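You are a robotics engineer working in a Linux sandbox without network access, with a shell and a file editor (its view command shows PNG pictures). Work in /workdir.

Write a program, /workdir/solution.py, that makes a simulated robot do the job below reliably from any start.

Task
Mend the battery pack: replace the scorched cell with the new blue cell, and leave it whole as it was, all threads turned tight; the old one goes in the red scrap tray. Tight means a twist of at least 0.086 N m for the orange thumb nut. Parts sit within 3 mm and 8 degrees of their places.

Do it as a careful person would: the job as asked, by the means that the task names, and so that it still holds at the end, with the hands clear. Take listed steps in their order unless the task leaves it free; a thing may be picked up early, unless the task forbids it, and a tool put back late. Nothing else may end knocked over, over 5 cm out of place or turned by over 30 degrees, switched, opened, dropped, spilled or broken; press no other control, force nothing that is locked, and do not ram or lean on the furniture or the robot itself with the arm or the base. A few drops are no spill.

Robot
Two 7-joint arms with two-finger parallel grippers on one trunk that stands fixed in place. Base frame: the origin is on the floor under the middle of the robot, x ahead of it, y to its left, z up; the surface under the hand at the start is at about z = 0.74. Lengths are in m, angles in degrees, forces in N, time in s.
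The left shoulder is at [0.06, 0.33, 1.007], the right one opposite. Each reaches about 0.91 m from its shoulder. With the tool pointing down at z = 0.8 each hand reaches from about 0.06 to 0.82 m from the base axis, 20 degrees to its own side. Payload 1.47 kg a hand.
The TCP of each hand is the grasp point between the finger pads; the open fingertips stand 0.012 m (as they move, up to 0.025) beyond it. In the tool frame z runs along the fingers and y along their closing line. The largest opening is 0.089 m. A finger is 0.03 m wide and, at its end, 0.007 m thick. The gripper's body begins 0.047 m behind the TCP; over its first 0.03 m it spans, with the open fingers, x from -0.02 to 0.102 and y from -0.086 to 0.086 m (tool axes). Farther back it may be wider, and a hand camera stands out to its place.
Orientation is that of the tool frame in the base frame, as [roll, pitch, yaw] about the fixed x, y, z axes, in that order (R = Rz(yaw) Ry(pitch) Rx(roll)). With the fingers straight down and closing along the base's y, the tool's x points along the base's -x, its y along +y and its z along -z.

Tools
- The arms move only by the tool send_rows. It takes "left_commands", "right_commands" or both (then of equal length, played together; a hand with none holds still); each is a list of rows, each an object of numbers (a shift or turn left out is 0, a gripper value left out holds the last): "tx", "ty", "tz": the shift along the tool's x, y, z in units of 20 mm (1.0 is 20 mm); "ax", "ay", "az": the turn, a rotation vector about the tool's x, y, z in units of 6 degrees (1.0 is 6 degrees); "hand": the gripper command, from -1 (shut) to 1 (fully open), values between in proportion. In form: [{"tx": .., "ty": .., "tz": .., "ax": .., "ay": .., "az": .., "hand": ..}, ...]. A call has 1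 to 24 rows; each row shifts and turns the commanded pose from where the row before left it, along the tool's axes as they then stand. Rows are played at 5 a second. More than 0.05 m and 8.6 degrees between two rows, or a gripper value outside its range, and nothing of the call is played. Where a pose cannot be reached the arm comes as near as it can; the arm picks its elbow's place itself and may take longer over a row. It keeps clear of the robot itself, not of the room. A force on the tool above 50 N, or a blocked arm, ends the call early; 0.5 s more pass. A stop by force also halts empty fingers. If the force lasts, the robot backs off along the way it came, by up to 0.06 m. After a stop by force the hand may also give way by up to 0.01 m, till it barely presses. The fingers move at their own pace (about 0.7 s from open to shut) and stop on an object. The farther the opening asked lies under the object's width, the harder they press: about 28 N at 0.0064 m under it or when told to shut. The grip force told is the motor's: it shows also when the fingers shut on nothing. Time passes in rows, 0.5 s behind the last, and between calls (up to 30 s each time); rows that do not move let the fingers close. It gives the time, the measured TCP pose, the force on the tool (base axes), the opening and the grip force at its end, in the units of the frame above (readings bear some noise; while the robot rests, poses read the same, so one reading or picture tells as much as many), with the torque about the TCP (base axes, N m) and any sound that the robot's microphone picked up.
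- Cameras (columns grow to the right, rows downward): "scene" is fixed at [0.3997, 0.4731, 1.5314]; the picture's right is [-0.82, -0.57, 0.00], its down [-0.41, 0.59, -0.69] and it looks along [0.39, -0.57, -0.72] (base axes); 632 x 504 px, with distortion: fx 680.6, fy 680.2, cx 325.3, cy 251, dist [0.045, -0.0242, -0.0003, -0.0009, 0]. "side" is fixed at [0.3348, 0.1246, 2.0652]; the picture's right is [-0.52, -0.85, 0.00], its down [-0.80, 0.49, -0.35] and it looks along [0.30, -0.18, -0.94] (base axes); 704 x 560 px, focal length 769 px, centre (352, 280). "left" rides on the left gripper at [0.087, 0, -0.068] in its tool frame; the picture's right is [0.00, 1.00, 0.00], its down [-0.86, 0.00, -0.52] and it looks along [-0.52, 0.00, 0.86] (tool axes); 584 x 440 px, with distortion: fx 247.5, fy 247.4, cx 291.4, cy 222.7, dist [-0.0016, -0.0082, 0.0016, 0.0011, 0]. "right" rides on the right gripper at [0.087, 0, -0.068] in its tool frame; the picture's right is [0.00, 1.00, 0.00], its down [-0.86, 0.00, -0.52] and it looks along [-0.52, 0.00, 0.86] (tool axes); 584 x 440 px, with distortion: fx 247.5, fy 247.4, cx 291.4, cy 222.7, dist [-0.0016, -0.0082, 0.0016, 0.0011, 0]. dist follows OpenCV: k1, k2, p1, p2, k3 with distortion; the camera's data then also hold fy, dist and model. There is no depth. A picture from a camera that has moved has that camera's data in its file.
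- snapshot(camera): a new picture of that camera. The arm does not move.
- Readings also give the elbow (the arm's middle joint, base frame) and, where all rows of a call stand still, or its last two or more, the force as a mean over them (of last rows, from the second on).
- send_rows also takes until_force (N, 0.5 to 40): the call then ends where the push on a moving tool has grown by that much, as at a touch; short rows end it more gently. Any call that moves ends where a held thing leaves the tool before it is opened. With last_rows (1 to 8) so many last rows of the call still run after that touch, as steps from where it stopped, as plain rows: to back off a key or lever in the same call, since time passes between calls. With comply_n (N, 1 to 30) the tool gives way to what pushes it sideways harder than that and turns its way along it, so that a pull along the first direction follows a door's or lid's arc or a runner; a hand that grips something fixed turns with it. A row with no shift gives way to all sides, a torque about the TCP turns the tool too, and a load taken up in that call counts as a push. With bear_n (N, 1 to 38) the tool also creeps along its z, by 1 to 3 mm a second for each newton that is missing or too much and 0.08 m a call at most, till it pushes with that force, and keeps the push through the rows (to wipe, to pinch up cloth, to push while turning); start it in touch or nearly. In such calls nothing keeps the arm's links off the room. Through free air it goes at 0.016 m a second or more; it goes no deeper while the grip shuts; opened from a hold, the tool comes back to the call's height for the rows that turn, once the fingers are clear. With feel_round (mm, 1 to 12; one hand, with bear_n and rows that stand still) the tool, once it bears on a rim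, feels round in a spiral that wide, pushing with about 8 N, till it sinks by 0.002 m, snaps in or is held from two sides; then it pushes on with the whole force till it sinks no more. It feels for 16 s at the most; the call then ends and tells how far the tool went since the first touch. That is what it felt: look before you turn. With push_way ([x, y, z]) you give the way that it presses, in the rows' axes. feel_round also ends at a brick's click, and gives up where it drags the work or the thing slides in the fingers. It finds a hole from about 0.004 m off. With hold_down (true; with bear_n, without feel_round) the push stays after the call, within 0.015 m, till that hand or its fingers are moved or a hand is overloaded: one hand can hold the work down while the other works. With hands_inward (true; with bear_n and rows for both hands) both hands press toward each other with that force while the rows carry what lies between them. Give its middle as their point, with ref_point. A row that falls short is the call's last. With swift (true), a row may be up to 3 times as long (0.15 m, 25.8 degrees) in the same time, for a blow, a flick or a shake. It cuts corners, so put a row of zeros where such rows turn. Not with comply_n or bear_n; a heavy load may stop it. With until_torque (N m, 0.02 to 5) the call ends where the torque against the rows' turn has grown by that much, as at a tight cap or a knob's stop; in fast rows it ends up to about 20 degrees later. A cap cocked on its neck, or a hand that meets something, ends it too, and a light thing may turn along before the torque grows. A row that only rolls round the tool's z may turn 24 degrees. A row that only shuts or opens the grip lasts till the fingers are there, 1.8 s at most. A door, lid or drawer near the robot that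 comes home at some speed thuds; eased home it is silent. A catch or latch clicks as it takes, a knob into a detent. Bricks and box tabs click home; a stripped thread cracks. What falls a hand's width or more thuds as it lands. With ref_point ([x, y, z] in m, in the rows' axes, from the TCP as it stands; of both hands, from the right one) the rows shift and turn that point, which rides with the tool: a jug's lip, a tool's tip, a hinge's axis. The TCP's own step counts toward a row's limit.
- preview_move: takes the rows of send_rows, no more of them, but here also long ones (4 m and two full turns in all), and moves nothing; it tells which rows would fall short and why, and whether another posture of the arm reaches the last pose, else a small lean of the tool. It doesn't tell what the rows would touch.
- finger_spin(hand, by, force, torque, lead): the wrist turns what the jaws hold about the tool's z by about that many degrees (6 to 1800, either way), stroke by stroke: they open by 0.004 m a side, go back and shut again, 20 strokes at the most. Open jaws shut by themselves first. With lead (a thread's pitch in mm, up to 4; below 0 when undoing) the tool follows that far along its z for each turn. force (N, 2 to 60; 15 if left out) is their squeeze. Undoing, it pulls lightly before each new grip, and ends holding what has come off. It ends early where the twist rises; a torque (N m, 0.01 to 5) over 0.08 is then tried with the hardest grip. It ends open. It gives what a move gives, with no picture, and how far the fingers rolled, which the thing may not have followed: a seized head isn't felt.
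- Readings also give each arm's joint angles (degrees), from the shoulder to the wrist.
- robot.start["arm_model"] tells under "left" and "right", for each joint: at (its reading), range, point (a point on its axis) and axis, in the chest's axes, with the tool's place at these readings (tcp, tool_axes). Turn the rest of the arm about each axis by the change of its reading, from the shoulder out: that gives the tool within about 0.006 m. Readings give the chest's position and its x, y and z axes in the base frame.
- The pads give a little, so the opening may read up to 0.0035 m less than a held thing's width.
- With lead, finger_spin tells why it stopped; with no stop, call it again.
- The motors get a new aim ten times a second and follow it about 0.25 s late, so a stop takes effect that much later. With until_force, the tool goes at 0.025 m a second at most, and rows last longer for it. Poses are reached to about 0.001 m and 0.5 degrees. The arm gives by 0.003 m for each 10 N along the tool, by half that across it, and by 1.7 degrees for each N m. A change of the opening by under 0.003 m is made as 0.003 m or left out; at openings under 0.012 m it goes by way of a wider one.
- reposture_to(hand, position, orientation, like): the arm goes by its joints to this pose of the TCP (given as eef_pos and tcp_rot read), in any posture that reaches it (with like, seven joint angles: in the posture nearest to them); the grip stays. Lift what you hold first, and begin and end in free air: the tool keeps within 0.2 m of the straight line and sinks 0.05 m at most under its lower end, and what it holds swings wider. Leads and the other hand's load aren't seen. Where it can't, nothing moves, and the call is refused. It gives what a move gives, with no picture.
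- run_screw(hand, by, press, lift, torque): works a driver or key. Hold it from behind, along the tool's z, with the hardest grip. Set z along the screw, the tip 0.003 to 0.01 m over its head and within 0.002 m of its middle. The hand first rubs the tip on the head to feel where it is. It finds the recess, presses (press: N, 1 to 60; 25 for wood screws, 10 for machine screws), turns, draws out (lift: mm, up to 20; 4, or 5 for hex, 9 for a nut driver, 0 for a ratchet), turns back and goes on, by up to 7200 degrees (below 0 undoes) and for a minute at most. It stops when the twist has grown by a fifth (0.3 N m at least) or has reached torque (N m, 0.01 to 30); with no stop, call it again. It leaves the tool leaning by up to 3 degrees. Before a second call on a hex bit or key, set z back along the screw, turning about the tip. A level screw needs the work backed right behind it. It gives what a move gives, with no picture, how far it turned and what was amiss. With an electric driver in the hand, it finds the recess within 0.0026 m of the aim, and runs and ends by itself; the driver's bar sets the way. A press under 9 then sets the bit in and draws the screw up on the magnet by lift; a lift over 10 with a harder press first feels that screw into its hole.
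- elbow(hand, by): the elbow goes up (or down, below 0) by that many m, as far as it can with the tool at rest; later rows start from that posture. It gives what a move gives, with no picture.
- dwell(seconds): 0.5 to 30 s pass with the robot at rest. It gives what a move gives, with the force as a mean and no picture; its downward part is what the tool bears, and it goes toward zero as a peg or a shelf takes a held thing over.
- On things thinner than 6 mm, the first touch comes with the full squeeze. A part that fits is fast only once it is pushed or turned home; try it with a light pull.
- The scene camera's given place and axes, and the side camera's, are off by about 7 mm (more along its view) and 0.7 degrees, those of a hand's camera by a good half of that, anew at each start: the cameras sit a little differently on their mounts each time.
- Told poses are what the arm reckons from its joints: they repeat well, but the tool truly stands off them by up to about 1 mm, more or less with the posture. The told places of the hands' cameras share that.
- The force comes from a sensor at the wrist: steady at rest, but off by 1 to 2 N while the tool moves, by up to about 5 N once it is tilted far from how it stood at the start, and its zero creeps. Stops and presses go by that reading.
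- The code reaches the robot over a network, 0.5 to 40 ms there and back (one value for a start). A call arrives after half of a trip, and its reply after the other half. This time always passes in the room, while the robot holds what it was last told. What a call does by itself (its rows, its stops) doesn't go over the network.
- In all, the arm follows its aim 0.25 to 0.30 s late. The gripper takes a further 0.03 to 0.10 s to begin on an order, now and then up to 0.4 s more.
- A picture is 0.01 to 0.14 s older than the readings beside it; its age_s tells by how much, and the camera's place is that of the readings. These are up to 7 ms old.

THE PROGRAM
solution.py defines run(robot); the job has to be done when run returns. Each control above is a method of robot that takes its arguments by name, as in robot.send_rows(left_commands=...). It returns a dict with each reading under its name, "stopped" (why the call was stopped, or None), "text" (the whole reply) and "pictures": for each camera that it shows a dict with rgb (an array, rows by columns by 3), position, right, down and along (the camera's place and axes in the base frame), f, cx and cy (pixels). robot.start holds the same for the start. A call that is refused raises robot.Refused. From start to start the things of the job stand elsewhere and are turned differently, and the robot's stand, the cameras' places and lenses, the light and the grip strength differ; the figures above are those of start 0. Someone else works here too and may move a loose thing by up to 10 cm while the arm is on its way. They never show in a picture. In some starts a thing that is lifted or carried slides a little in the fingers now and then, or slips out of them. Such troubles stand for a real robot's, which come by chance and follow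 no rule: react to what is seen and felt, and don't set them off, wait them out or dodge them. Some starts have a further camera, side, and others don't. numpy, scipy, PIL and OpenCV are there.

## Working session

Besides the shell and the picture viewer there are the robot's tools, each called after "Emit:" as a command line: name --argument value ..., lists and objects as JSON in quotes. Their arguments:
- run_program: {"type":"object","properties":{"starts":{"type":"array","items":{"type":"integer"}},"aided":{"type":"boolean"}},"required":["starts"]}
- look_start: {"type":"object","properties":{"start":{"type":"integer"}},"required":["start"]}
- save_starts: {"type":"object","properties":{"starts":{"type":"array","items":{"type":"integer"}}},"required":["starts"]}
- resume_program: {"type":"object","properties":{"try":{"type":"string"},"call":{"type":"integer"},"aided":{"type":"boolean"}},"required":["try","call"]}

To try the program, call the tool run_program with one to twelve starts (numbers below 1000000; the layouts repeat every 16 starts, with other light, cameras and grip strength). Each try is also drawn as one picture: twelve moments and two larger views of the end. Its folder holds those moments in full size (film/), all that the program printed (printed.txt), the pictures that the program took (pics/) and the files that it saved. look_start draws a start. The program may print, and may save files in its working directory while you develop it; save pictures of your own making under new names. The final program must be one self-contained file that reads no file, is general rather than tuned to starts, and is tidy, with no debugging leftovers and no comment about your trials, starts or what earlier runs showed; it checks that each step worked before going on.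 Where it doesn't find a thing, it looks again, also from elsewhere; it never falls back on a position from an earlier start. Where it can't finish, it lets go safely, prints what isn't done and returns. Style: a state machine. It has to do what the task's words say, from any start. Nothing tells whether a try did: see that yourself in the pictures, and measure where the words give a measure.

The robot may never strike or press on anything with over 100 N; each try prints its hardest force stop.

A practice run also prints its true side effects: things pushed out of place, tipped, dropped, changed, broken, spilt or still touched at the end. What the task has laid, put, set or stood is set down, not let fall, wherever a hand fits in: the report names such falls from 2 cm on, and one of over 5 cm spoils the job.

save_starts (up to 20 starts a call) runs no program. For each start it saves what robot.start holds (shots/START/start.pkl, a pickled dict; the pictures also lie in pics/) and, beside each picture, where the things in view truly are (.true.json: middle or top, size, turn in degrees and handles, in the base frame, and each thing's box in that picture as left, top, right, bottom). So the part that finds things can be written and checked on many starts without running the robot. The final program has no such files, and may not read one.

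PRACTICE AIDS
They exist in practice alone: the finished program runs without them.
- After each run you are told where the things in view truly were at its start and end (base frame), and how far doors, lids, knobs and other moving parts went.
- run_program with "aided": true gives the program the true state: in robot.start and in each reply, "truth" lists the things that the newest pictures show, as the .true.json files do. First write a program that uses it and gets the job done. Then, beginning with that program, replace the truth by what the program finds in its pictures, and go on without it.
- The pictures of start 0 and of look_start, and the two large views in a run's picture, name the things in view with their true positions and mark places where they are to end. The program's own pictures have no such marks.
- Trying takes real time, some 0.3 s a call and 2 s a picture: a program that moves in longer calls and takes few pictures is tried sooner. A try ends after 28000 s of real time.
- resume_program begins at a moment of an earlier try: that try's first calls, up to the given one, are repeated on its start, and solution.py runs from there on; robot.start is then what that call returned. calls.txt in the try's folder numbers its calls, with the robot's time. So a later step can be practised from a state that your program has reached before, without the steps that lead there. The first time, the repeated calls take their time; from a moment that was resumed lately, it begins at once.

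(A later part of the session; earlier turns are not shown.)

View /workdir/runs/015_start7/film.png

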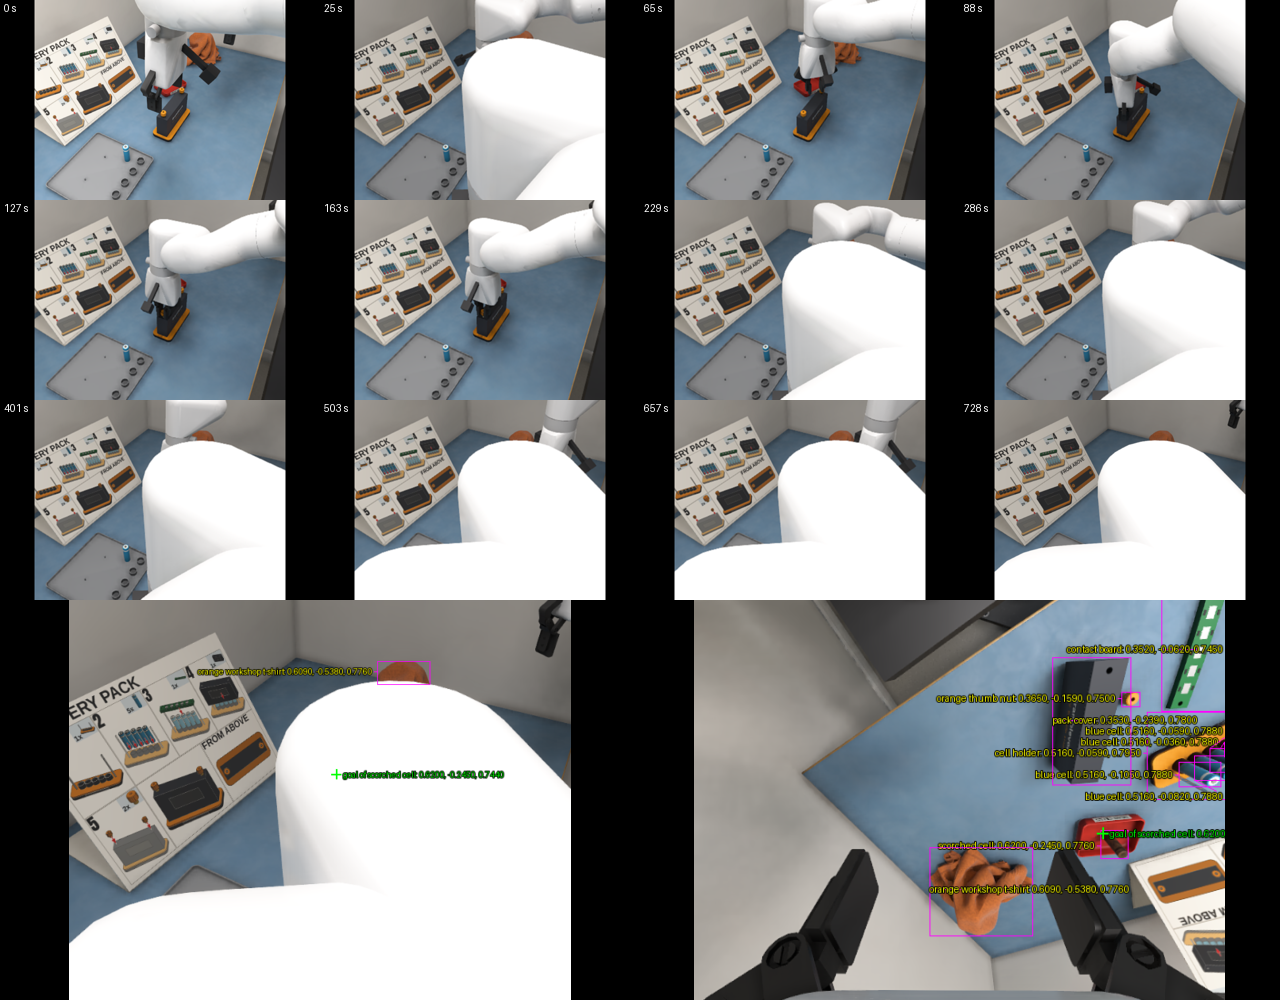

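```bash
cd /workdir && ls runs | tail -5 && wc -l src/*.py dev/hook.py && cat src/a_geometry.py src/b_vision.py
```

```text
014_start12
014_start4
014_start5
014_start8
015_start7
  207 src/a_geometry.py
  244 src/b_vision.py
  147 src/c_arm.py
  427 src/d_job.py
  259 src/e_fsm.py
   76 dev/hook.py
 1360 total
"""Mend a battery pack: swap its scorched cell for the new one and close the pack again.

A state machine undoes the two thumb nuts, parks nuts, cover and contact board on the table,
stands the scorched cell in the scrap tray, fits the new cell and builds the pack up again.
Every part is found with the hand cameras, by fitting its known outline to colour edges, and
is looked at again just before it is gripped and just before it is set in place.

Lengths are in metres, angles in degrees; poses are 4 x 4 matrices in the base frame.
"""
from collections import namedtuple
from enum import Enum, auto

import cv2
import numpy as np
from scipy.spatial.transform import Rotation

# ------------------------------------------------------------------------------ dimensions

TABLE = 0.74
TRAY_FLOOR = 0.004          # both trays' floors, above the table
CARRY_LEVEL = 0.874         # whatever travels stays above this height, clear of the nuts
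WORK_AREA = ((0.24, 0.94), (-0.56, 0.56))

# The pack, from the middle of its foot; x runs along the row of cells.
PLATE_TOP = 0.016
STUD_X = 0.067
STUD_TOP = 0.111
SOCKETS_X = (-0.046, -0.023, 0.0, 0.023, 0.046)
THREAD_LENGTH = 0.005
THREAD_PITCH = 0.0008

MAX_OPENING = 0.0889
MAX_STRETCH = 0.636         # shoulder to wrist, with the elbow still a little bent

# -------------------------------------------------------------------------------- geometry

Box = namedtuple("Box", "pose low high")
Piece = namedtuple("Piece", "points colour coloured_up_to", defaults=(np.inf,))


def frame(position=(0.0, 0.0, 0.0), axes=np.eye(3)):
    pose = np.eye(4)
    pose[:3, :3], pose[:3, 3] = axes, position
    return pose


def turn(axis, angle):
    return frame(axes=Rotation.from_euler(axis, angle, degrees=True).as_matrix())


def raised(pose, height):
    return frame((0.0, 0.0, height)) @ pose


def nudged(pose, twist, axes=np.eye(3)):
    """The pose shifted and turned (radians) about its own origin, along the given axes."""
    spin = Rotation.from_rotvec(axes @ twist[3:]).as_matrix()
    return frame(pose[:3, 3] + axes @ twist[:3], spin @ pose[:3, :3])


def transform(pose, points):
    return np.asarray(points) @ pose[:3, :3].T + pose[:3, 3]


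def inverse(pose):
    return np.linalg.inv(pose)


def apart(a, b):
    """Level distance between two poses."""
    return float(np.linalg.norm(a[:2, 3] - b[:2, 3]))


def angle_between(a, b):
    return float(np.degrees(Rotation.from_matrix(a[:3, :3].T @ b[:3, :3]).magnitude()))


def yaw_of(pose):
    return float(np.degrees(np.arctan2(pose[1, 0], pose[0, 0])))


def hand_pose(position, heading, pitch=0.0):
    """Fingers down, the camera's side towards `heading` and lifted by `pitch`."""
    return frame(position) @ turn("z", heading) @ turn("x", 180.0) @ turn("y", pitch)


def prism(length, width, bottom, top, corner=0.0):
    """Corner points of an upright prism with rounded corners."""
    angles = np.radians(np.arange(3.75, 360.0, 7.5) if corner else [45.0, 135.0, 225.0, 315.0])
    cos, sin = np.cos(angles), np.sin(angles)
    ring = np.c_[np.sign(cos) * (length / 2 - corner) + corner * cos,
                 np.sign(sin) * (width / 2 - corner) + corner * sin]
    return np.vstack([np.c_[ring, np.full(len(ring), z)] for z in sorted({bottom, top})])


def rod(diameter, bottom, top):
    return prism(diameter, diameter, bottom, top, diameter / 2)


def block(length, width, bottom, top, x=0.0):
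    return Box(np.eye(4), np.array([x - length / 2, -width / 2, bottom]),
               np.array([x + length / 2, width / 2, top]))


def placed(pose, boxes):
    return [Box(pose @ box.pose, box.low, box.high) for box in boxes]


def fingertip(opening):
    """How far the fingertips stand beyond the TCP; they swing on links."""
    return float(np.sqrt(0.055 ** 2 - (opening / 2 - 0.009) ** 2) - 0.030)


def finger_boxes(opening):
    """The fingers and their links, in the tool frame."""
    inner, tip = opening / 2, fingertip(opening)
    half = [((-0.015, inner, -0.05), (0.015, inner + 0.007, tip)),
            ((-0.015, inner, -0.05), (0.015, inner + 0.015, tip - 0.013)),
            ((-0.021, inner, -0.07), (0.021, inner + 0.032, tip - 0.038)),
            ((-0.021, 0.010, -0.07), (0.021, 0.086, -0.036))]
    return [Box(turn("z", side), np.array(low), np.array(high))
            for side in (0.0, 180.0) for low, high in half]


def palm_box(front):
    return Box(np.eye(4), np.array([-0.04, -0.09, -0.25]), np.array([front, 0.09, -0.047]))


def box_distance(box, points):
    local = transform(inverse(box.pose), points)
    return np.linalg.norm(np.maximum(np.maximum(box.low - local, local - box.high), 0.0), axis=1)


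def box_points(box, spacing=0.006):
    """Points spread through a box."""
    ticks = [np.linspace(low, high, int((high - low) / step) + 2)
             for low, high, step in zip(box.low, box.high, (spacing, spacing, 2 * spacing))]
    return transform(box.pose, np.stack(np.meshgrid(*ticks), axis=-1).reshape(-1, 3))


# ---------------------------------------------------------------------------------- things

class Place(Enum):
    PACK = auto()
    TABLE = auto()
    HAND = auto()
    SCRAP = auto()


class Thing:
    """A thing's shape, from the middle of its foot, and what is known of where it is."""

    def __init__(self, name, size, pieces, grip_height=None, opening=None, seat=None):
        self.name = name
        self.length, self.width, self.height = size
        self.pieces = pieces            # convex pieces whose outlines show; the first is the body
        self.boxes = [block(self.length, self.width, 0.0, self.height)]
        self.grip_height = grip_height  # of the TCP above the foot
        self.opening = opening          # of the fingers on the way to it
        self.seat = None if seat is None else frame(seat)
        self.place = Place.TABLE if seat is None else Place.PACK
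        self.pose = None

    @property
    def round(self):
        return self.length == self.width


def make_holder():
    holder = Thing("cell holder", (0.172, 0.072, PLATE_TOP),
                   [Piece(prism(0.172, 0.072, 0.013, PLATE_TOP, 0.0145), "orange")])
    holder.boxes += [block(0.116, 0.022, PLATE_TOP, 0.081)]
    holder.boxes += [block(0.005, 0.005, PLATE_TOP, STUD_TOP, x) for x in (-STUD_X, STUD_X)]
    return holder


def make_nut(x):
    return Thing("thumb nut", (0.0179, 0.0179, 0.020), [Piece(rod(0.0179, 0.0083, 0.0194), "orange")],
                 grip_height=0.030, opening=0.034, seat=(x, 0.0, 0.096))


def make_cover():
    return Thing("cover", (0.156, 0.039, 0.080), [Piece(prism(0.156, 0.039, 0.0, 0.080), "dark")],
                 grip_height=0.074, opening=0.062, seat=(0.0, 0.0, PLATE_TOP))


def make_board():
    return Thing("contact board", (0.148, 0.026, 0.010),
                 [Piece(prism(0.148, 0.026, 0.0, 0.010), "green")],
                 grip_height=0.027, opening=0.046, seat=(0.0, 0.0, 0.081))


def make_new_cell():
    return Thing("new cell", (0.0184, 0.0184, 0.065),
                 [Piece(rod(0.0182, 0.0005, 0.0635), "blue", 0.046),
                  Piece(rod(0.0146, 0.0640, 0.0640), "grey")], grip_height=0.064, opening=0.040)


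def make_old_cell():
    return Thing("scorched cell", (0.0184, 0.0184, 0.065), [Piece(rod(0.0182, 0.0005, 0.0635), "brown")],
                 grip_height=0.064, opening=0.040)


def make_scrap_tray():
    shell = np.vstack([prism(0.112, 0.082, 0.001, 0.001, 0.010), prism(0.119, 0.089, 0.02, 0.0235, 0.011)])
    return Thing("scrap tray", (0.120, 0.090, 0.024), [Piece(shell, "red")])


# ---------------------------------------------------------------------------------- vision

MAT_COLOUR = np.array([120.0, 155.0, 185.0], np.float32)    # pictures are balanced to this
MAP_STEP = 0.002
EDGE_NOISE = 0.6                                            # pixels

# The mix of red, green and blue that falls across an outline; any change counts for the rest.
EDGE_SIGNAL = {"orange": (1.0, 0.0, -1.0), "red": (1.0, -0.8, 0.0), "green": (-0.6, 1.0, -0.45),
               "blue": (-1.4, 0.0, 1.0), "grey": (1.0, 0.0, 0.0)}

# How far a fit may move a pose: shifts along, then turns (radians) about, x, y and z.
ON_TABLE = np.array([0.05, 0.05, 1e-4, 1e-4, 1e-4, 0.3])
IN_FINGERS = np.array([0.004, 0.0008, 0.004, 0.008, 0.08, 0.008])
MOUNT_SLACK = np.array([0.006, 0.006, 0.006, 0.01, 0.01, 0.01])
POSTURE_SLACK = np.array([0.0004, 0.0004, 0.0004, 0.0006, 0.0006, 0.0006])


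def colour_masks(image):
    red, green, blue = (image[..., i] + 2.0 for i in range(3))
    bright, cool = np.maximum(np.maximum(red, green), blue), np.log(blue / red)
    warm = (green > 0.46 * red) & (green < 1.06 * red)
    masks = {
        "orange": warm & (((red - blue > 70) & (cool < -0.3)) | ((red > 35) & (cool < -0.9))),
        "red": (red > 45) & (green <= 0.46 * red) & (blue < 0.55 * red),
        "green": (green > 1.3 * red) & (green > 1.15 * blue) & (green > 25),
        "blue": (cool > 0.66) & (green > 1.4 * red) & (blue > 0.95 * green) & (blue > 35),
        "mat": (cool >= 0.26) & (cool <= 0.66) & (blue > green) & (bright > 78),
        "grey": np.abs(cool) < 0.3,
    }
    plain = ~(masks["orange"] | masks["red"] | masks["green"] | masks["blue"] | masks["mat"])
    masks["brown"] = plain & (cool < -0.1) & (bright < 150)
    masks["dark"] = plain & (cool >= -0.3) & (bright < 165)
    masks.update({colour: filled(masks[colour]) for colour in ("red", "green", "blue")})
    return masks


def filled(mask):
    """The convex hulls of a mask's patches, which takes in labels, pads and end caps."""
    closed = cv2.morphologyEx(mask.astype(np.uint8), cv2.MORPH_CLOSE, np.ones((5, 5), np.uint8))
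    for contour in cv2.findContours(closed, cv2.RETR_EXTERNAL, cv2.CHAIN_APPROX_SIMPLE)[0]:
        cv2.fillConvexPoly(closed, cv2.convexHull(contour), 1)
    return closed > 0


def sample(image, pixels):
    """Interpolated values at a two-dimensional array of pixels."""
    return cv2.remap(image.astype(np.float32, copy=False), pixels.astype(np.float32), None,
                     cv2.INTER_LINEAR)


class View:
    """A hand camera's picture, undistorted and balanced, with the pose it was taken from."""

    def __init__(self, picture, tool, opening, mount):
        self.tool, self.mount = tool, mount
        self.focal = np.array([picture["f"], picture.get("fy", picture["f"])])
        self.centre = np.array([picture["cx"], picture["cy"]])
        matrix = np.vstack([np.c_[np.diag(self.focal), self.centre], [0.0, 0.0, 1.0]])
        rgb = cv2.undistort(np.ascontiguousarray(picture["rgb"]), matrix,
                            np.array(picture.get("dist", np.zeros(5)), float))
        image = cv2.GaussianBlur(rgb.astype(np.float32), (0, 0), 0.7)
        self.image = image * (MAT_COLOUR / self.mat_colour(image))
        self.masks = colour_masks(self.image)
        self.hand = placed(tool, finger_boxes(opening) + [palm_box(0.04)])

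    @staticmethod
    def mat_colour(image):
        pixels = image[::4, ::4].reshape(-1, 3)
        red, green, blue = pixels.T
        bluish = (blue > 1.12 * red) & (green > 1.05 * red) & (blue > 60)
        return np.median(pixels[bluish], axis=0) if bluish.sum() > 200 else MAT_COLOUR

    @property
    def camera(self):
        return self.tool @ self.mount

    def project(self, points, camera=None):
        local = transform(inverse(self.camera if camera is None else camera), points)
        return local[:, :2] / np.maximum(local[:, 2:], 0.005) * self.focal + self.centre

    def sees(self, points, blockers=(), margin=0.0015):
        """Which points lie in the picture with neither the hand nor a blocker before them."""
        pixels = self.project(points)
        seen = np.all((pixels > 8) & (pixels < np.array(self.image.shape[1::-1]) - 9), axis=1)
        for box in [*self.hand, *blockers]:
            into = inverse(box.pose)
            eye = transform(into, self.camera[:3, 3])
            ray = transform(into, points[seen]) - eye + 1e-12
            a, b = (box.low - margin - eye) / ray, (box.high + margin - eye) / ray
            enter, leave = np.minimum(a, b).max(axis=1), np.maximum(a, b).min(axis=1)
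            seen[seen] = (enter > leave) | (enter > 1.0) | (leave < 0.0)
        return seen

    def values(self, image, points):
        return sample(image, self.project(points)[None])[0]


def outline(view, camera, points, step=2.0):
    """Points along the silhouette of a convex body, with their outward normals in the picture."""
    pixels = view.project(points, camera).clip(-2000.0, 2500.0)
    first = cv2.convexHull(pixels.astype(np.float32), returnPoints=False)[:, 0]
    second = np.roll(first, -1)
    sides = pixels[second] - pixels[first]
    lengths = np.linalg.norm(sides, axis=1) + 1e-9
    ends = np.r_[0.0, np.cumsum(lengths)]
    along = np.arange(0.0, ends[-1], step)
    side = np.searchsorted(ends, along, "right") - 1
    share = ((along - ends[side]) / lengths[side])[:, None]
    normals = np.c_[sides[side, 1], -sides[side, 0]] / lengths[side, None]
    return points[first[side]] * (1 - share) + points[second[side]] * share, normals


def edge_offsets(view, pixels, normals, colour, reach):
    """How far along each normal the colour ends, in pixels; NaN where it has no such edge."""
    steps = np.arange(-reach - 2.5, reach + 2.6, 0.5)
    lines = pixels[:, None] + steps[None, :, None] * normals[:, None]
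    profile, inside = sample(view.image, lines), sample(view.masks[colour], lines) > 0.5
    change = profile[:, 4:-6] - profile[:, 6:-4]
    slope = change @ EDGE_SIGNAL[colour] if colour in EDGE_SIGNAL else np.linalg.norm(change, axis=2)
    before, peak, after, steps = slope[:, :-2], slope[:, 1:-1], slope[:, 2:], steps[6:-6]
    edge = (peak > 5.0) & (peak >= before) & (peak >= after) & inside[:, 1:-11]
    if colour != "grey":            # the blue rim round a cell's cap is too thin to show its colour
        edge &= ~inside[:, 11:-1]
    offsets = steps + 0.25 * (before - after) / np.minimum(before - 2 * peak + after, -1e-6)
    best = np.argmax(edge * peak * np.exp(-0.5 * (steps / reach) ** 2), axis=1)
    return np.where(edge, offsets, np.nan)[np.arange(len(pixels)), best]


def measure(view, camera, pieces, pose, blockers, reach):
    """Visible outline points, their offsets from the picture's edges, how a shift of each point
    changes its offset, and the share of the outline that is visible."""
    found, total = [], 0
    for piece in pieces:
        points, normals = outline(view, camera, transform(pose, piece.points))
        coloured = transform(inverse(pose), points)[:, 2] < piece.coloured_up_to
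        seen = coloured & view.sees(points, blockers)
        total += coloured.sum()
        if seen.any():
            points, normals = points[seen], normals[seen]
            offsets = edge_offsets(view, view.project(points, camera), normals, piece.colour, reach)
            local, scaled = transform(inverse(camera), points), normals * view.focal
            slope = np.c_[scaled, -(scaled * local[:, :2]).sum(axis=1) / local[:, 2]] / local[:, 2:]
            found.append((points, offsets, slope @ camera[:3, :3].T))
    if not found:
        return np.zeros((0, 3)), np.zeros(0), np.zeros((0, 3)), 0.0
    points, offsets, slopes = (np.concatenate(column) for column in zip(*found))
    return points, offsets, slopes, len(points) / total


class Fit(namedtuple("Fit", "pose mount support visible")):
    """A fitted pose; `support` is the least share, over the views, of visible outline that
    lies on an edge, and `visible` the share of the outline that the best view shows."""

    def holds(self, support=0.6, visible=0.2):
        return self.support >= support and self.visible >= visible


def fit(views, pieces, pose, slack, blockers=lambda pose, view: (), reach=8.0, axes=np.eye(3),
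        calibrate=False):
    """Fit a pose, and with `calibrate` the camera's mount too, to the edges in the views."""
    spread = np.r_[slack, MOUNT_SLACK if calibrate else np.full(6, 1e-7),
                   np.tile(POSTURE_SLACK, len(views))]
    prior = np.diag((EDGE_NOISE / spread) ** 2)
    state = np.zeros(len(spread))

    def lever(points, slopes, about, along):
        return np.c_[slopes @ along, np.cross(points - about[:3, 3], slopes) @ along]

    for span in [*np.round(np.geomspace(reach, 2.0, 5)), 2.0]:
        trial, mount = nudged(pose, state[:6], axes), nudged(views[0].mount, state[6:12])
        jacobians, gaps, support, visible = [], [], [], []
        for i, view in enumerate(views):
            own = slice(12 + 6 * i, 18 + 6 * i)
            tool = nudged(view.tool, state[own])
            camera = tool @ mount
            points, offsets, slopes, share = measure(view, camera, pieces, trial,
                                                     blockers(trial, view), span)
            if share > 0.08:
                support.append(np.mean(np.abs(offsets) < 0.9))
            visible.append(share)
            good = np.isfinite(offsets)
            points, slopes = points[good], slopes[good]
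            jacobian = np.zeros((len(points), len(state)))
            jacobian[:, :6] = lever(points, slopes, trial, axes)
            jacobian[:, 6:12] = -lever(points, slopes, camera, tool[:3, :3])
            jacobian[:, own] = -lever(points, slopes, tool, np.eye(3))
            jacobians.append(jacobian)
            gaps.append(offsets[good])
        jacobian, gap, step = np.vstack(jacobians), np.concatenate(gaps), np.zeros(len(state))
        for width in np.geomspace(span, max(0.35, span / 6), 6):
            weighted = jacobian.T / (1 + ((gap - jacobian @ step) / width) ** 2)
            step = np.linalg.solve(weighted @ jacobian + prior, weighted @ gap - prior @ state)
        state += step
    return Fit(nudged(pose, state[:6], axes), nudged(views[0].mount, state[6:12]),
               min(support, default=0.0), max(visible))


def map_grid(area):
    xs, ys = (np.arange(low, high, MAP_STEP) for low, high in area)
    return np.stack(np.meshgrid(xs, ys, indexing="ij"), axis=-1)


def evidence(view, scores, grid, height, blockers):
    """A picture of scores laid onto a level plane; 0 where the plane can't be seen."""
    points = np.c_[grid.reshape(-1, 2), np.full(grid[..., 0].size, height)]
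    pixels = view.project(points).reshape(grid.shape).clip(-10.0, 2000.0)
    return sample(scores, pixels) * view.sees(points, blockers).reshape(grid.shape[:2])


def footprint_kernel(length, width, yaw, is_round, rim=0.006):
    """Weights that reward a footprint full of evidence and a rim free of it."""
    half = int((np.hypot(length, width) / 2 + 2 * rim) / MAP_STEP)
    offsets = np.moveaxis(np.mgrid[-half:half + 1, -half:half + 1], 0, -1) * MAP_STEP
    local = offsets @ turn("z", yaw)[:2, :2]
    if is_round:
        outside = np.linalg.norm(local, axis=-1) - width / 2
    else:
        outside = (np.abs(local) - (length / 2, width / 2)).max(axis=-1)
    body, around = outside < 0.0, (outside > MAP_STEP) & (outside < MAP_STEP + rim)
    return (body / body.sum() - 0.7 * around / around.sum()).astype(np.float32)


def guesses(view, thing, area, blockers, count=10):
    """The likeliest poses of an upright thing on the table, from its colour seen from above."""
    body = thing.pieces[0]
    mask = view.masks[body.colour]
    scores = np.where(mask, 1.0, -1.0)
    if len(thing.boxes) > 1:        # the holder's plate may lie behind its own load
        scores[~mask & ~view.masks["mat"]] = 0.0
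    grid = map_grid(area)
    bottom, top = body.points[:, 2].min(), min(body.points[:, 2].max(), body.coloured_up_to)
    plan = np.minimum(*(evidence(view, scores, grid, TABLE + bottom + share * (top - bottom), blockers)
                        for share in (0.15, 0.85)))
    yaws = [0.0] if thing.round else np.arange(-180.0, 0.0, 5.0)
    match = np.stack([cv2.filter2D(plan, -1, footprint_kernel(thing.length, thing.width, yaw, thing.round))
                      for yaw in yaws])
    best, poses = match.max(axis=0), []
    while len(poses) < count and best.max() > 0.4:
        i, j = np.unravel_index(best.argmax(), best.shape)
        poses.append(frame((*grid[i, j], TABLE)) @ turn("z", yaws[match[:, i, j].argmax()]))
        best[np.linalg.norm(grid - grid[i, j], axis=-1) < max(0.02, 0.6 * thing.length)] = 0.0
    return poses
```

```bash
cd /workdir && cat src/c_arm.py src/e_fsm.py
```

```text
# ------------------------------------------------------------------------------------ arms

class Setback(Exception):
    """A step didn't work; the state machine may try it again."""


class Arm:
    """One arm with its gripper and camera.

    Headings are counted so that the wrist stays within its range: times `sign`, they run from
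    the camera facing the robot, round the inner side, to the camera facing the robot again.
    """

    HEADINGS = (-162.0, 138.0)

    def __init__(self, robot, side):
        self.robot, self.side = robot, side
        self.sign = 1.0 if side == "left" else -1.0
        self.reading = robot.start
        self.shoulder = np.add(robot.start["chest position"], robot.start["arm_model"][side]["point"][0])
        self.aim = self.pose
        picture = robot.start["pictures"][side]
        axes = Rotation.from_matrix(np.column_stack([picture[k] for k in ("right", "down", "along")]))
        self.mount = inverse(self.pose) @ frame(picture["position"], axes.as_matrix())
        self.calibrated = False
        self.held = None
        self.grasp = None       # the held thing's pose in the tool frame

    def read(self, name):
        return self.reading[f"{self.side}_{name}"]

    @property
    def pose(self):
        return frame(self.read("eef_pos"),
                     Rotation.from_euler("xyz", self.read("tcp_rot"), degrees=True).as_matrix())

    @property
    def opening(self):
        return self.read("gripper_width")

    @property
    def carry_height(self):
        """The TCP height at which the fingers and what they hold pass over everything."""
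        below = 0.026
        if self.held is not None:
            below = max(below, transform(self.grasp, box_points(self.held.boxes[0]))[:, 2].max())
        return CARRY_LEVEL + below

    def heading(self, pose):
        angle = self.sign * np.degrees(np.arctan2(pose[0, 1], -pose[1, 1]))
        return self.sign * ((angle + 195.0) % 360.0 - 195.0)

    def stretch(self, pose):
        """The distance from shoulder to wrist that a pose needs at the least."""
        offset = pose[:3, 3] - 0.247 * pose[:3, 2] - self.shoulder
        axial = offset @ pose[:3, 2]
        return float(np.hypot(axial, np.linalg.norm(offset - axial * pose[:3, 2]) - 0.076))

    def reaches(self, pose, stretch=MAX_STRETCH):
        low, high = self.HEADINGS
        return low <= self.sign * self.heading(pose) <= high and self.stretch(pose) <= stretch

    def drawn_in(self, pose):
        """The pose, brought towards the shoulder until it is within reach."""
        inward = np.r_[(self.shoulder - pose[:3, 3])[:2], 0.0]
        step = frame(0.002 * inward / np.linalg.norm(inward))
        for _ in range(300):
            if self.stretch(pose) <= MAX_STRETCH + 0.004:
                break
            pose = step @ pose
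        return pose

    def look(self):
        picture = self.robot.snapshot(camera=self.side)["pictures"][self.side]
        return View(picture, self.pose, self.opening, self.mount)

    def play(self, rows, **options):
        """Send rows; returns why they were stopped, or None."""
        for first in range(0, len(rows), 24):
            self.reading = self.robot.send_rows(
                **{f"{self.side}_commands": rows[first:first + 24]}, **options)
            if self.reading["stopped"]:
                break
        self.aim = self.pose
        if self.held is not None and self.opening < 0.6 * min(self.held.width, self.held.height):
            lost, self.held = self.held, None
            lost.place, lost.pose = Place.TABLE, self.pose @ self.grasp
            raise Setback(f"the {lost.name} slipped out of the fingers")
        return self.reading["stopped"]

    def rows_to(self, goal, step):
        first, last = self.heading(self.aim), self.heading(goal)
        lean = Rotation.from_matrix([(turn("z", -first) @ self.aim)[:3, :3], (turn("z", -last) @ goal)[:3, :3]])
        change = (lean[0].inv() * lean[1]).as_rotvec()
        shift = goal[:3, 3] - self.aim[:3, 3]
        count = int(max(np.linalg.norm(shift) / step,
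                        (abs(last - first) + np.degrees(np.linalg.norm(change))) / 8.0)) + 1
        rows, before = [], self.aim
        for share in np.arange(1, count + 1) / count:
            after = (frame(self.aim[:3, 3] + share * shift) @ turn("z", first + share * (last - first))
                     @ frame(axes=(lean[0] * Rotation.from_rotvec(share * change)).as_matrix()))
            delta = inverse(before) @ after
            values = np.r_[delta[:3, 3] / 0.02, Rotation.from_matrix(delta[:3, :3]).as_rotvec(degrees=True) / 6]
            rows.append(dict(zip(("tx", "ty", "tz", "ax", "ay", "az"), values.tolist())))
            before = after
        return rows

    def move(self, goal, step=0.035):
        """Go straight to a pose through free air."""
        stopped = self.play(self.rows_to(goal, step) + [{"tx": 0.0}])
        error = np.linalg.norm(self.pose[:3, 3] - goal[:3, 3])
        if stopped or error > 0.008 or angle_between(self.pose, goal) > 3.0:
            raise Setback(f"the {self.side} hand didn't get where it was sent")
        if error < 0.0012:
            self.aim = frame(goal[:3, 3] + 0.4 * (self.pose[:3, 3] - goal[:3, 3]), self.pose[:3, :3])

    def feel(self, goal, force, step=0.004):
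        """Go straight towards a pose until something resists; returns whether it did."""
        return bool(self.play(self.rows_to(goal, step) + [{"tx": 0.0}], until_force=force))

    def travel(self, goal):
        """Go up to the carrying height, across, and down to a pose."""
        height = self.carry_height
        if self.pose[2, 3] < height - 0.002:
            self.move(self.drawn_in(raised(self.pose, height - self.pose[2, 3])), step=0.025)
        if goal[2, 3] < height - 0.002:
            self.move(self.drawn_in(raised(goal, height - goal[2, 3])))
        self.move(goal, step=0.025)

    def roll(self, angle, feed=0.0, step=23.9, **options):
        """Turn about the tool's axis, clockwise from above, and sink by `feed` on the way."""
        count = int(np.ceil(abs(angle) / step))
        return self.play([{"az": angle / count / 6, "tz": feed / count / 0.02}] * count, **options)

    def fingers(self, opening):
        aim = self.aim
        self.play([{"hand": float(np.clip(2 * opening / MAX_OPENING - 1, -1.0, 1.0))}])
        if np.linalg.norm(aim[:3, 3] - self.pose[:3, 3]) < 0.001:
            self.aim = aim

    def stand_by(self):
        """Wait beside the work, out of the other arm's way."""
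        waiting = hand_pose((0.28, 0.40 * self.sign, 1.05), -150.0 * self.sign)
        if apart(self.pose, waiting) > 0.02:
            self.travel(waiting)


# --------------------------------------------------------------------------- state machine

class State(Enum):
    SURVEY = "finding the pack"
    CALIBRATE = "calibrating the hand cameras"
    UNDO_NUT = "taking the thumb nuts off"
    LIFT_COVER = "lifting the cover off"
    LIFT_BOARD = "lifting the contact board off"
    INSPECT_CELLS = "finding the scorched cell"
    SCRAP_CELL = "putting the scorched cell in the scrap tray"
    FIT_CELL = "fitting the new cell"
    FIT_BOARD = "refitting the contact board"
    FIT_COVER = "refitting the cover"
    FIT_NUT = "putting the thumb nuts back on"
    TIGHTEN_NUT = "tightening the thumb nuts"
    CHECK = "checking the mended pack"
    DONE = "done"


class Job:
    """Each state has a method of its name that does the step and returns the next state."""

    TRIES_PER_STATE = 6
    STROKE = 240.0
    LIGHT_SQUEEZE = 0.014       # an opening at which the fingers press a nut with about 12 N
    SEATING_TORQUE = 0.05
    FINAL_TORQUE = 0.16         # well over the 0.086 N m asked for, as the sensor is noisy

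    def __init__(self, robot):
        self.robot = robot
        self.bench = Bench(robot)
        self.handler = Handler(self.bench)
        self.views = {}
        self.tight = []

    def run(self):
        state, setbacks = State.SURVEY, dict.fromkeys(State, 0)
        while state is not State.DONE:
            try:
                self.empty_hands()
                state = getattr(self, state.name.lower())()
            except (Setback, self.robot.Refused) as setback:
                print(f"Setback while {state.value}: {setback}.")
                setbacks[state] += 1
                if setbacks[state] >= self.TRIES_PER_STATE:
                    self.give_up(state)
                    return
        print("The pack is mended and the scorched cell is in the scrap tray.")

    def empty_hands(self):
        for arm in self.bench.arms:
            if arm.held is not None:
                self.handler.park(arm)

    def give_up(self, state):
        for arm in self.bench.arms:
            try:
                if arm.held is not None:
                    self.handler.park(arm)
                arm.stand_by()
            except (Setback, self.robot.Refused) as setback:
                print(f"While letting go: {setback}.")
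        states = list(State)
        print("Not done: " + "; ".join(step.value for step in states[states.index(state):-1]) + ".")

    def survey(self):
        bench = self.bench
        for arm in bench.arms:
            self.views[arm] = []
            for pose in bench.stations(arm)[:2]:
                bench.use(arm).travel(pose)
                self.views[arm].append(arm.look())
        if not any(bench.spot(view, bench.holder) for arm in bench.arms[::-1] for view in self.views[arm]):
            bench.search(bench.holder)
        return State.CALIBRATE

    def calibrate(self):
        bench = self.bench
        for arm in bench.arms[::-1]:
            if not arm.calibrated:
                self.views[arm] += bench.calibrate(arm)
        views = []
        for arm in bench.arms:
            for view in self.views[arm]:
                view.mount = arm.mount
                views.append(view)
                bench.bare |= bench.mat_evidence(view) > 0.5
        bench.bare = cv2.morphologyEx(bench.bare.astype(np.uint8), cv2.MORPH_CLOSE, np.ones((3, 3), np.uint8)) > 0
        for thing in (bench.new_cell, bench.scrap):
            if not any(bench.spot(view, thing) for view in views):
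                bench.search(thing)
        return State.UNDO_NUT

    def stroke_pose(self, arm, nut, rise, clockwise):
        """The tool on a nut that stands `rise` over its seat, at the start of a stroke."""
        ends = sorted(np.array([-150.0, -150.0 + self.STROKE]) * arm.sign)
        position = self.bench.pose_of(nut)[:3, 3] + (0.0, 0.0, nut.grip_height + rise)
        return hand_pose(position, ends[1] if clockwise else ends[0])

    def regrip(self, arm, nut, rise, clockwise, squeeze):
        """Open, turn back to the start of a stroke, and grip the nut again on its axis."""
        tool = self.stroke_pose(arm, nut, rise, clockwise)
        arm.fingers(nut.opening)
        back = arm.heading(arm.pose) - arm.heading(tool)
        if abs(back) > 8.0:
            arm.roll(back)
        arm.move(tool)
        self.handler.grip(arm, nut, squeeze)

    def undo_nut(self):
        bench, handler = self.bench, self.handler
        mounted = [nut for nut in bench.nuts if nut.place is Place.PACK]
        if not mounted:
            return State.LIFT_COVER
        nut = mounted[0]
        arm = handler.reach_for(nut)
        advance = THREAD_PITCH * self.STROKE / 360.0
        for stroke in range(1, 20):
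            rise = min(THREAD_LENGTH, (stroke - 1) * advance)
            self.regrip(arm, nut, rise, clockwise=False, squeeze=0.0)
            arm.roll(-self.STROKE, feed=-min(advance, THREAD_LENGTH - rise))
            if stroke * advance > THREAD_LENGTH + THREAD_PITCH / 2:
                handler.hold(arm, nut)
                arm.grasp = raised(inverse(hand_pose((0.0, 0.0, nut.grip_height), 0.0)), 0.0)
                if not arm.feel(raised(arm.pose, 0.016), force=3.5, step=0.002):
                    handler.park(arm)
                    return State.UNDO_NUT
                arm.held, nut.place = None, Place.PACK
        arm.fingers(nut.opening)
        raise Setback("the thumb nut doesn't come off")

    def lift_off(self, part):
        if part.place is Place.PACK:
            self.handler.park(self.handler.take(part))

    def lift_cover(self):
        self.lift_off(self.bench.cover)
        return State.LIFT_BOARD

    def lift_board(self):
        self.lift_off(self.bench.board)
        return State.INSPECT_CELLS

    def cell_tops(self):
        """The brightness of each socket's cell top, seen from over the open pack."""
        bench = self.bench
        arm = min(bench.arms, key=lambda arm: arm.stretch(hand_pose(bench.holder.pose[:3, 3], 0.0)))
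        bench.use(arm).travel(arm.drawn_in(hand_pose((*bench.holder.pose[:2, 3], 0.92), -155.0 * arm.sign)))
        arm.fingers(MAX_OPENING)
        view = arm.look()
        if not bench.spot(view, bench.holder):
            bench.search(bench.holder)
            raise Setback("the pack has moved")
        caps = [transform(bench.holder.pose @ frame((x, 0.0, PLATE_TOP)), rod(0.011, 0.064, 0.064))
                for x in SOCKETS_X]
        if not view.sees(np.vstack(caps)).all():
            raise Setback("the cells aren't all in view")
        return np.array([np.median(view.values(view.image[..., 1], cap)) for cap in caps])

    def inspect_cells(self):
        bench = self.bench
        tops = self.cell_tops()
        darkest, next_darkest = np.sort(tops)[:2]
        if darkest > 0.65 * next_darkest:
            raise Setback("no cell stands out as scorched")
        bench.old_cell.seat = bench.new_cell.seat = frame((SOCKETS_X[tops.argmin()], 0.0, PLATE_TOP))
        bench.old_cell.place = Place.PACK
        return State.SCRAP_CELL

    def scrap_pose(self, arm, grasp):
        """The tool pose that stands the held cell in the scrap tray, as near its middle as it reaches."""
        tray = self.bench.scrap.pose
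        choices = []
        for x in (0.0, -0.03, 0.03):
            for y in (0.0, -0.018, 0.018):
                position = transform(tray, (x, y, TRAY_FLOOR))
                for heading in np.arange(-150.0, 135.0, 15.0) * arm.sign:
                    tool = frame(position) @ turn("z", heading) @ inverse(grasp)
                    choices.append((max(arm.stretch(tool), 0.60) + 0.5 * np.hypot(x, y)
                                    + 1e-5 * arm.sign * heading, tool))
        return min(choices, key=lambda choice: choice[0])[1]

    def scrap_cell(self):
        bench, handler, cell = self.bench, self.handler, self.bench.old_cell

        def onward(arm, grasp):
            return arm.stretch(self.scrap_pose(arm, grasp @ turn("z", yaw_of(inverse(grasp)))))

        arm = handler.take(cell, onward)
        if onward(arm, arm.grasp) > MAX_STRETCH + 0.012:
            handler.park(arm, bench.arms)
            arm = handler.take(cell, onward)
        for _ in range(4):
            if handler.close_in(arm, bench.scrap, lambda: raised(self.scrap_pose(arm, arm.grasp), 0.06)):
                handler.set_down(arm, self.scrap_pose(arm, arm.grasp) @ arm.grasp, Place.SCRAP)
                return State.FIT_CELL
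        raise Setback("the scrap tray can't be made out")

    def fit_cell(self):
        self.handler.let_go(self.handler.install(self.bench.new_cell, mouth=0.0135), Place.PACK)
        tops = self.cell_tops()
        if tops.min() < 0.65 * np.median(tops):
            raise Setback("the new cell doesn't show in its socket")
        return State.FIT_BOARD

    def fit_board(self):
        self.handler.let_go(self.handler.install(self.bench.board, mouth=0.030), Place.PACK)
        return State.FIT_COVER

    def fit_cover(self):
        self.handler.let_go(self.handler.install(self.bench.cover, mouth=0.019), Place.PACK)
        return State.FIT_NUT

    def fit_nut(self):
        bench, handler = self.bench, self.handler
        loose = [nut for nut in bench.nuts[::-1] if nut.place is not Place.PACK]
        if not loose:
            return State.TIGHTEN_NUT
        nut = loose[0]
        arm = handler.install(nut, mouth=0.010, lift=THREAD_LENGTH)
        arm.held, nut.place = None, Place.PACK
        advance = THREAD_PITCH * self.STROKE / 360.0
        for stroke in range(16):
            self.regrip(arm, nut, max(0.0, THREAD_LENGTH - stroke * advance), True, self.LIGHT_SQUEEZE)
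            if arm.roll(self.STROKE, feed=advance, until_torque=self.SEATING_TORQUE):
                break
        arm.fingers(nut.opening)
        arm.move(arm.drawn_in(raised(arm.pose, 0.03)), step=0.012)
        return State.FIT_NUT

    def tighten_nut(self):
        bench, handler = self.bench, self.handler
        loose = [nut for nut in bench.nuts if nut not in self.tight]
        if not loose:
            return State.CHECK
        nut = loose[0]
        arm = handler.reach_for(nut)
        stops = 0
        for _ in range(6):
            self.regrip(arm, nut, 0.0, clockwise=True, squeeze=0.0)
            stops += bool(arm.roll(72.0, step=3.0, until_torque=self.FINAL_TORQUE))
            if stops == 2:
                self.tight.append(nut)
                break
        arm.fingers(nut.opening)
        arm.move(arm.drawn_in(raised(arm.pose, 0.03)), step=0.012)
        if nut not in self.tight:
            raise Setback("the thumb nut doesn't come tight")
        return State.TIGHTEN_NUT

    def check(self):
        for arm in self.bench.arms:
            arm.stand_by()
        return State.DONE


def run(robot):
    Job(robot).run()
```

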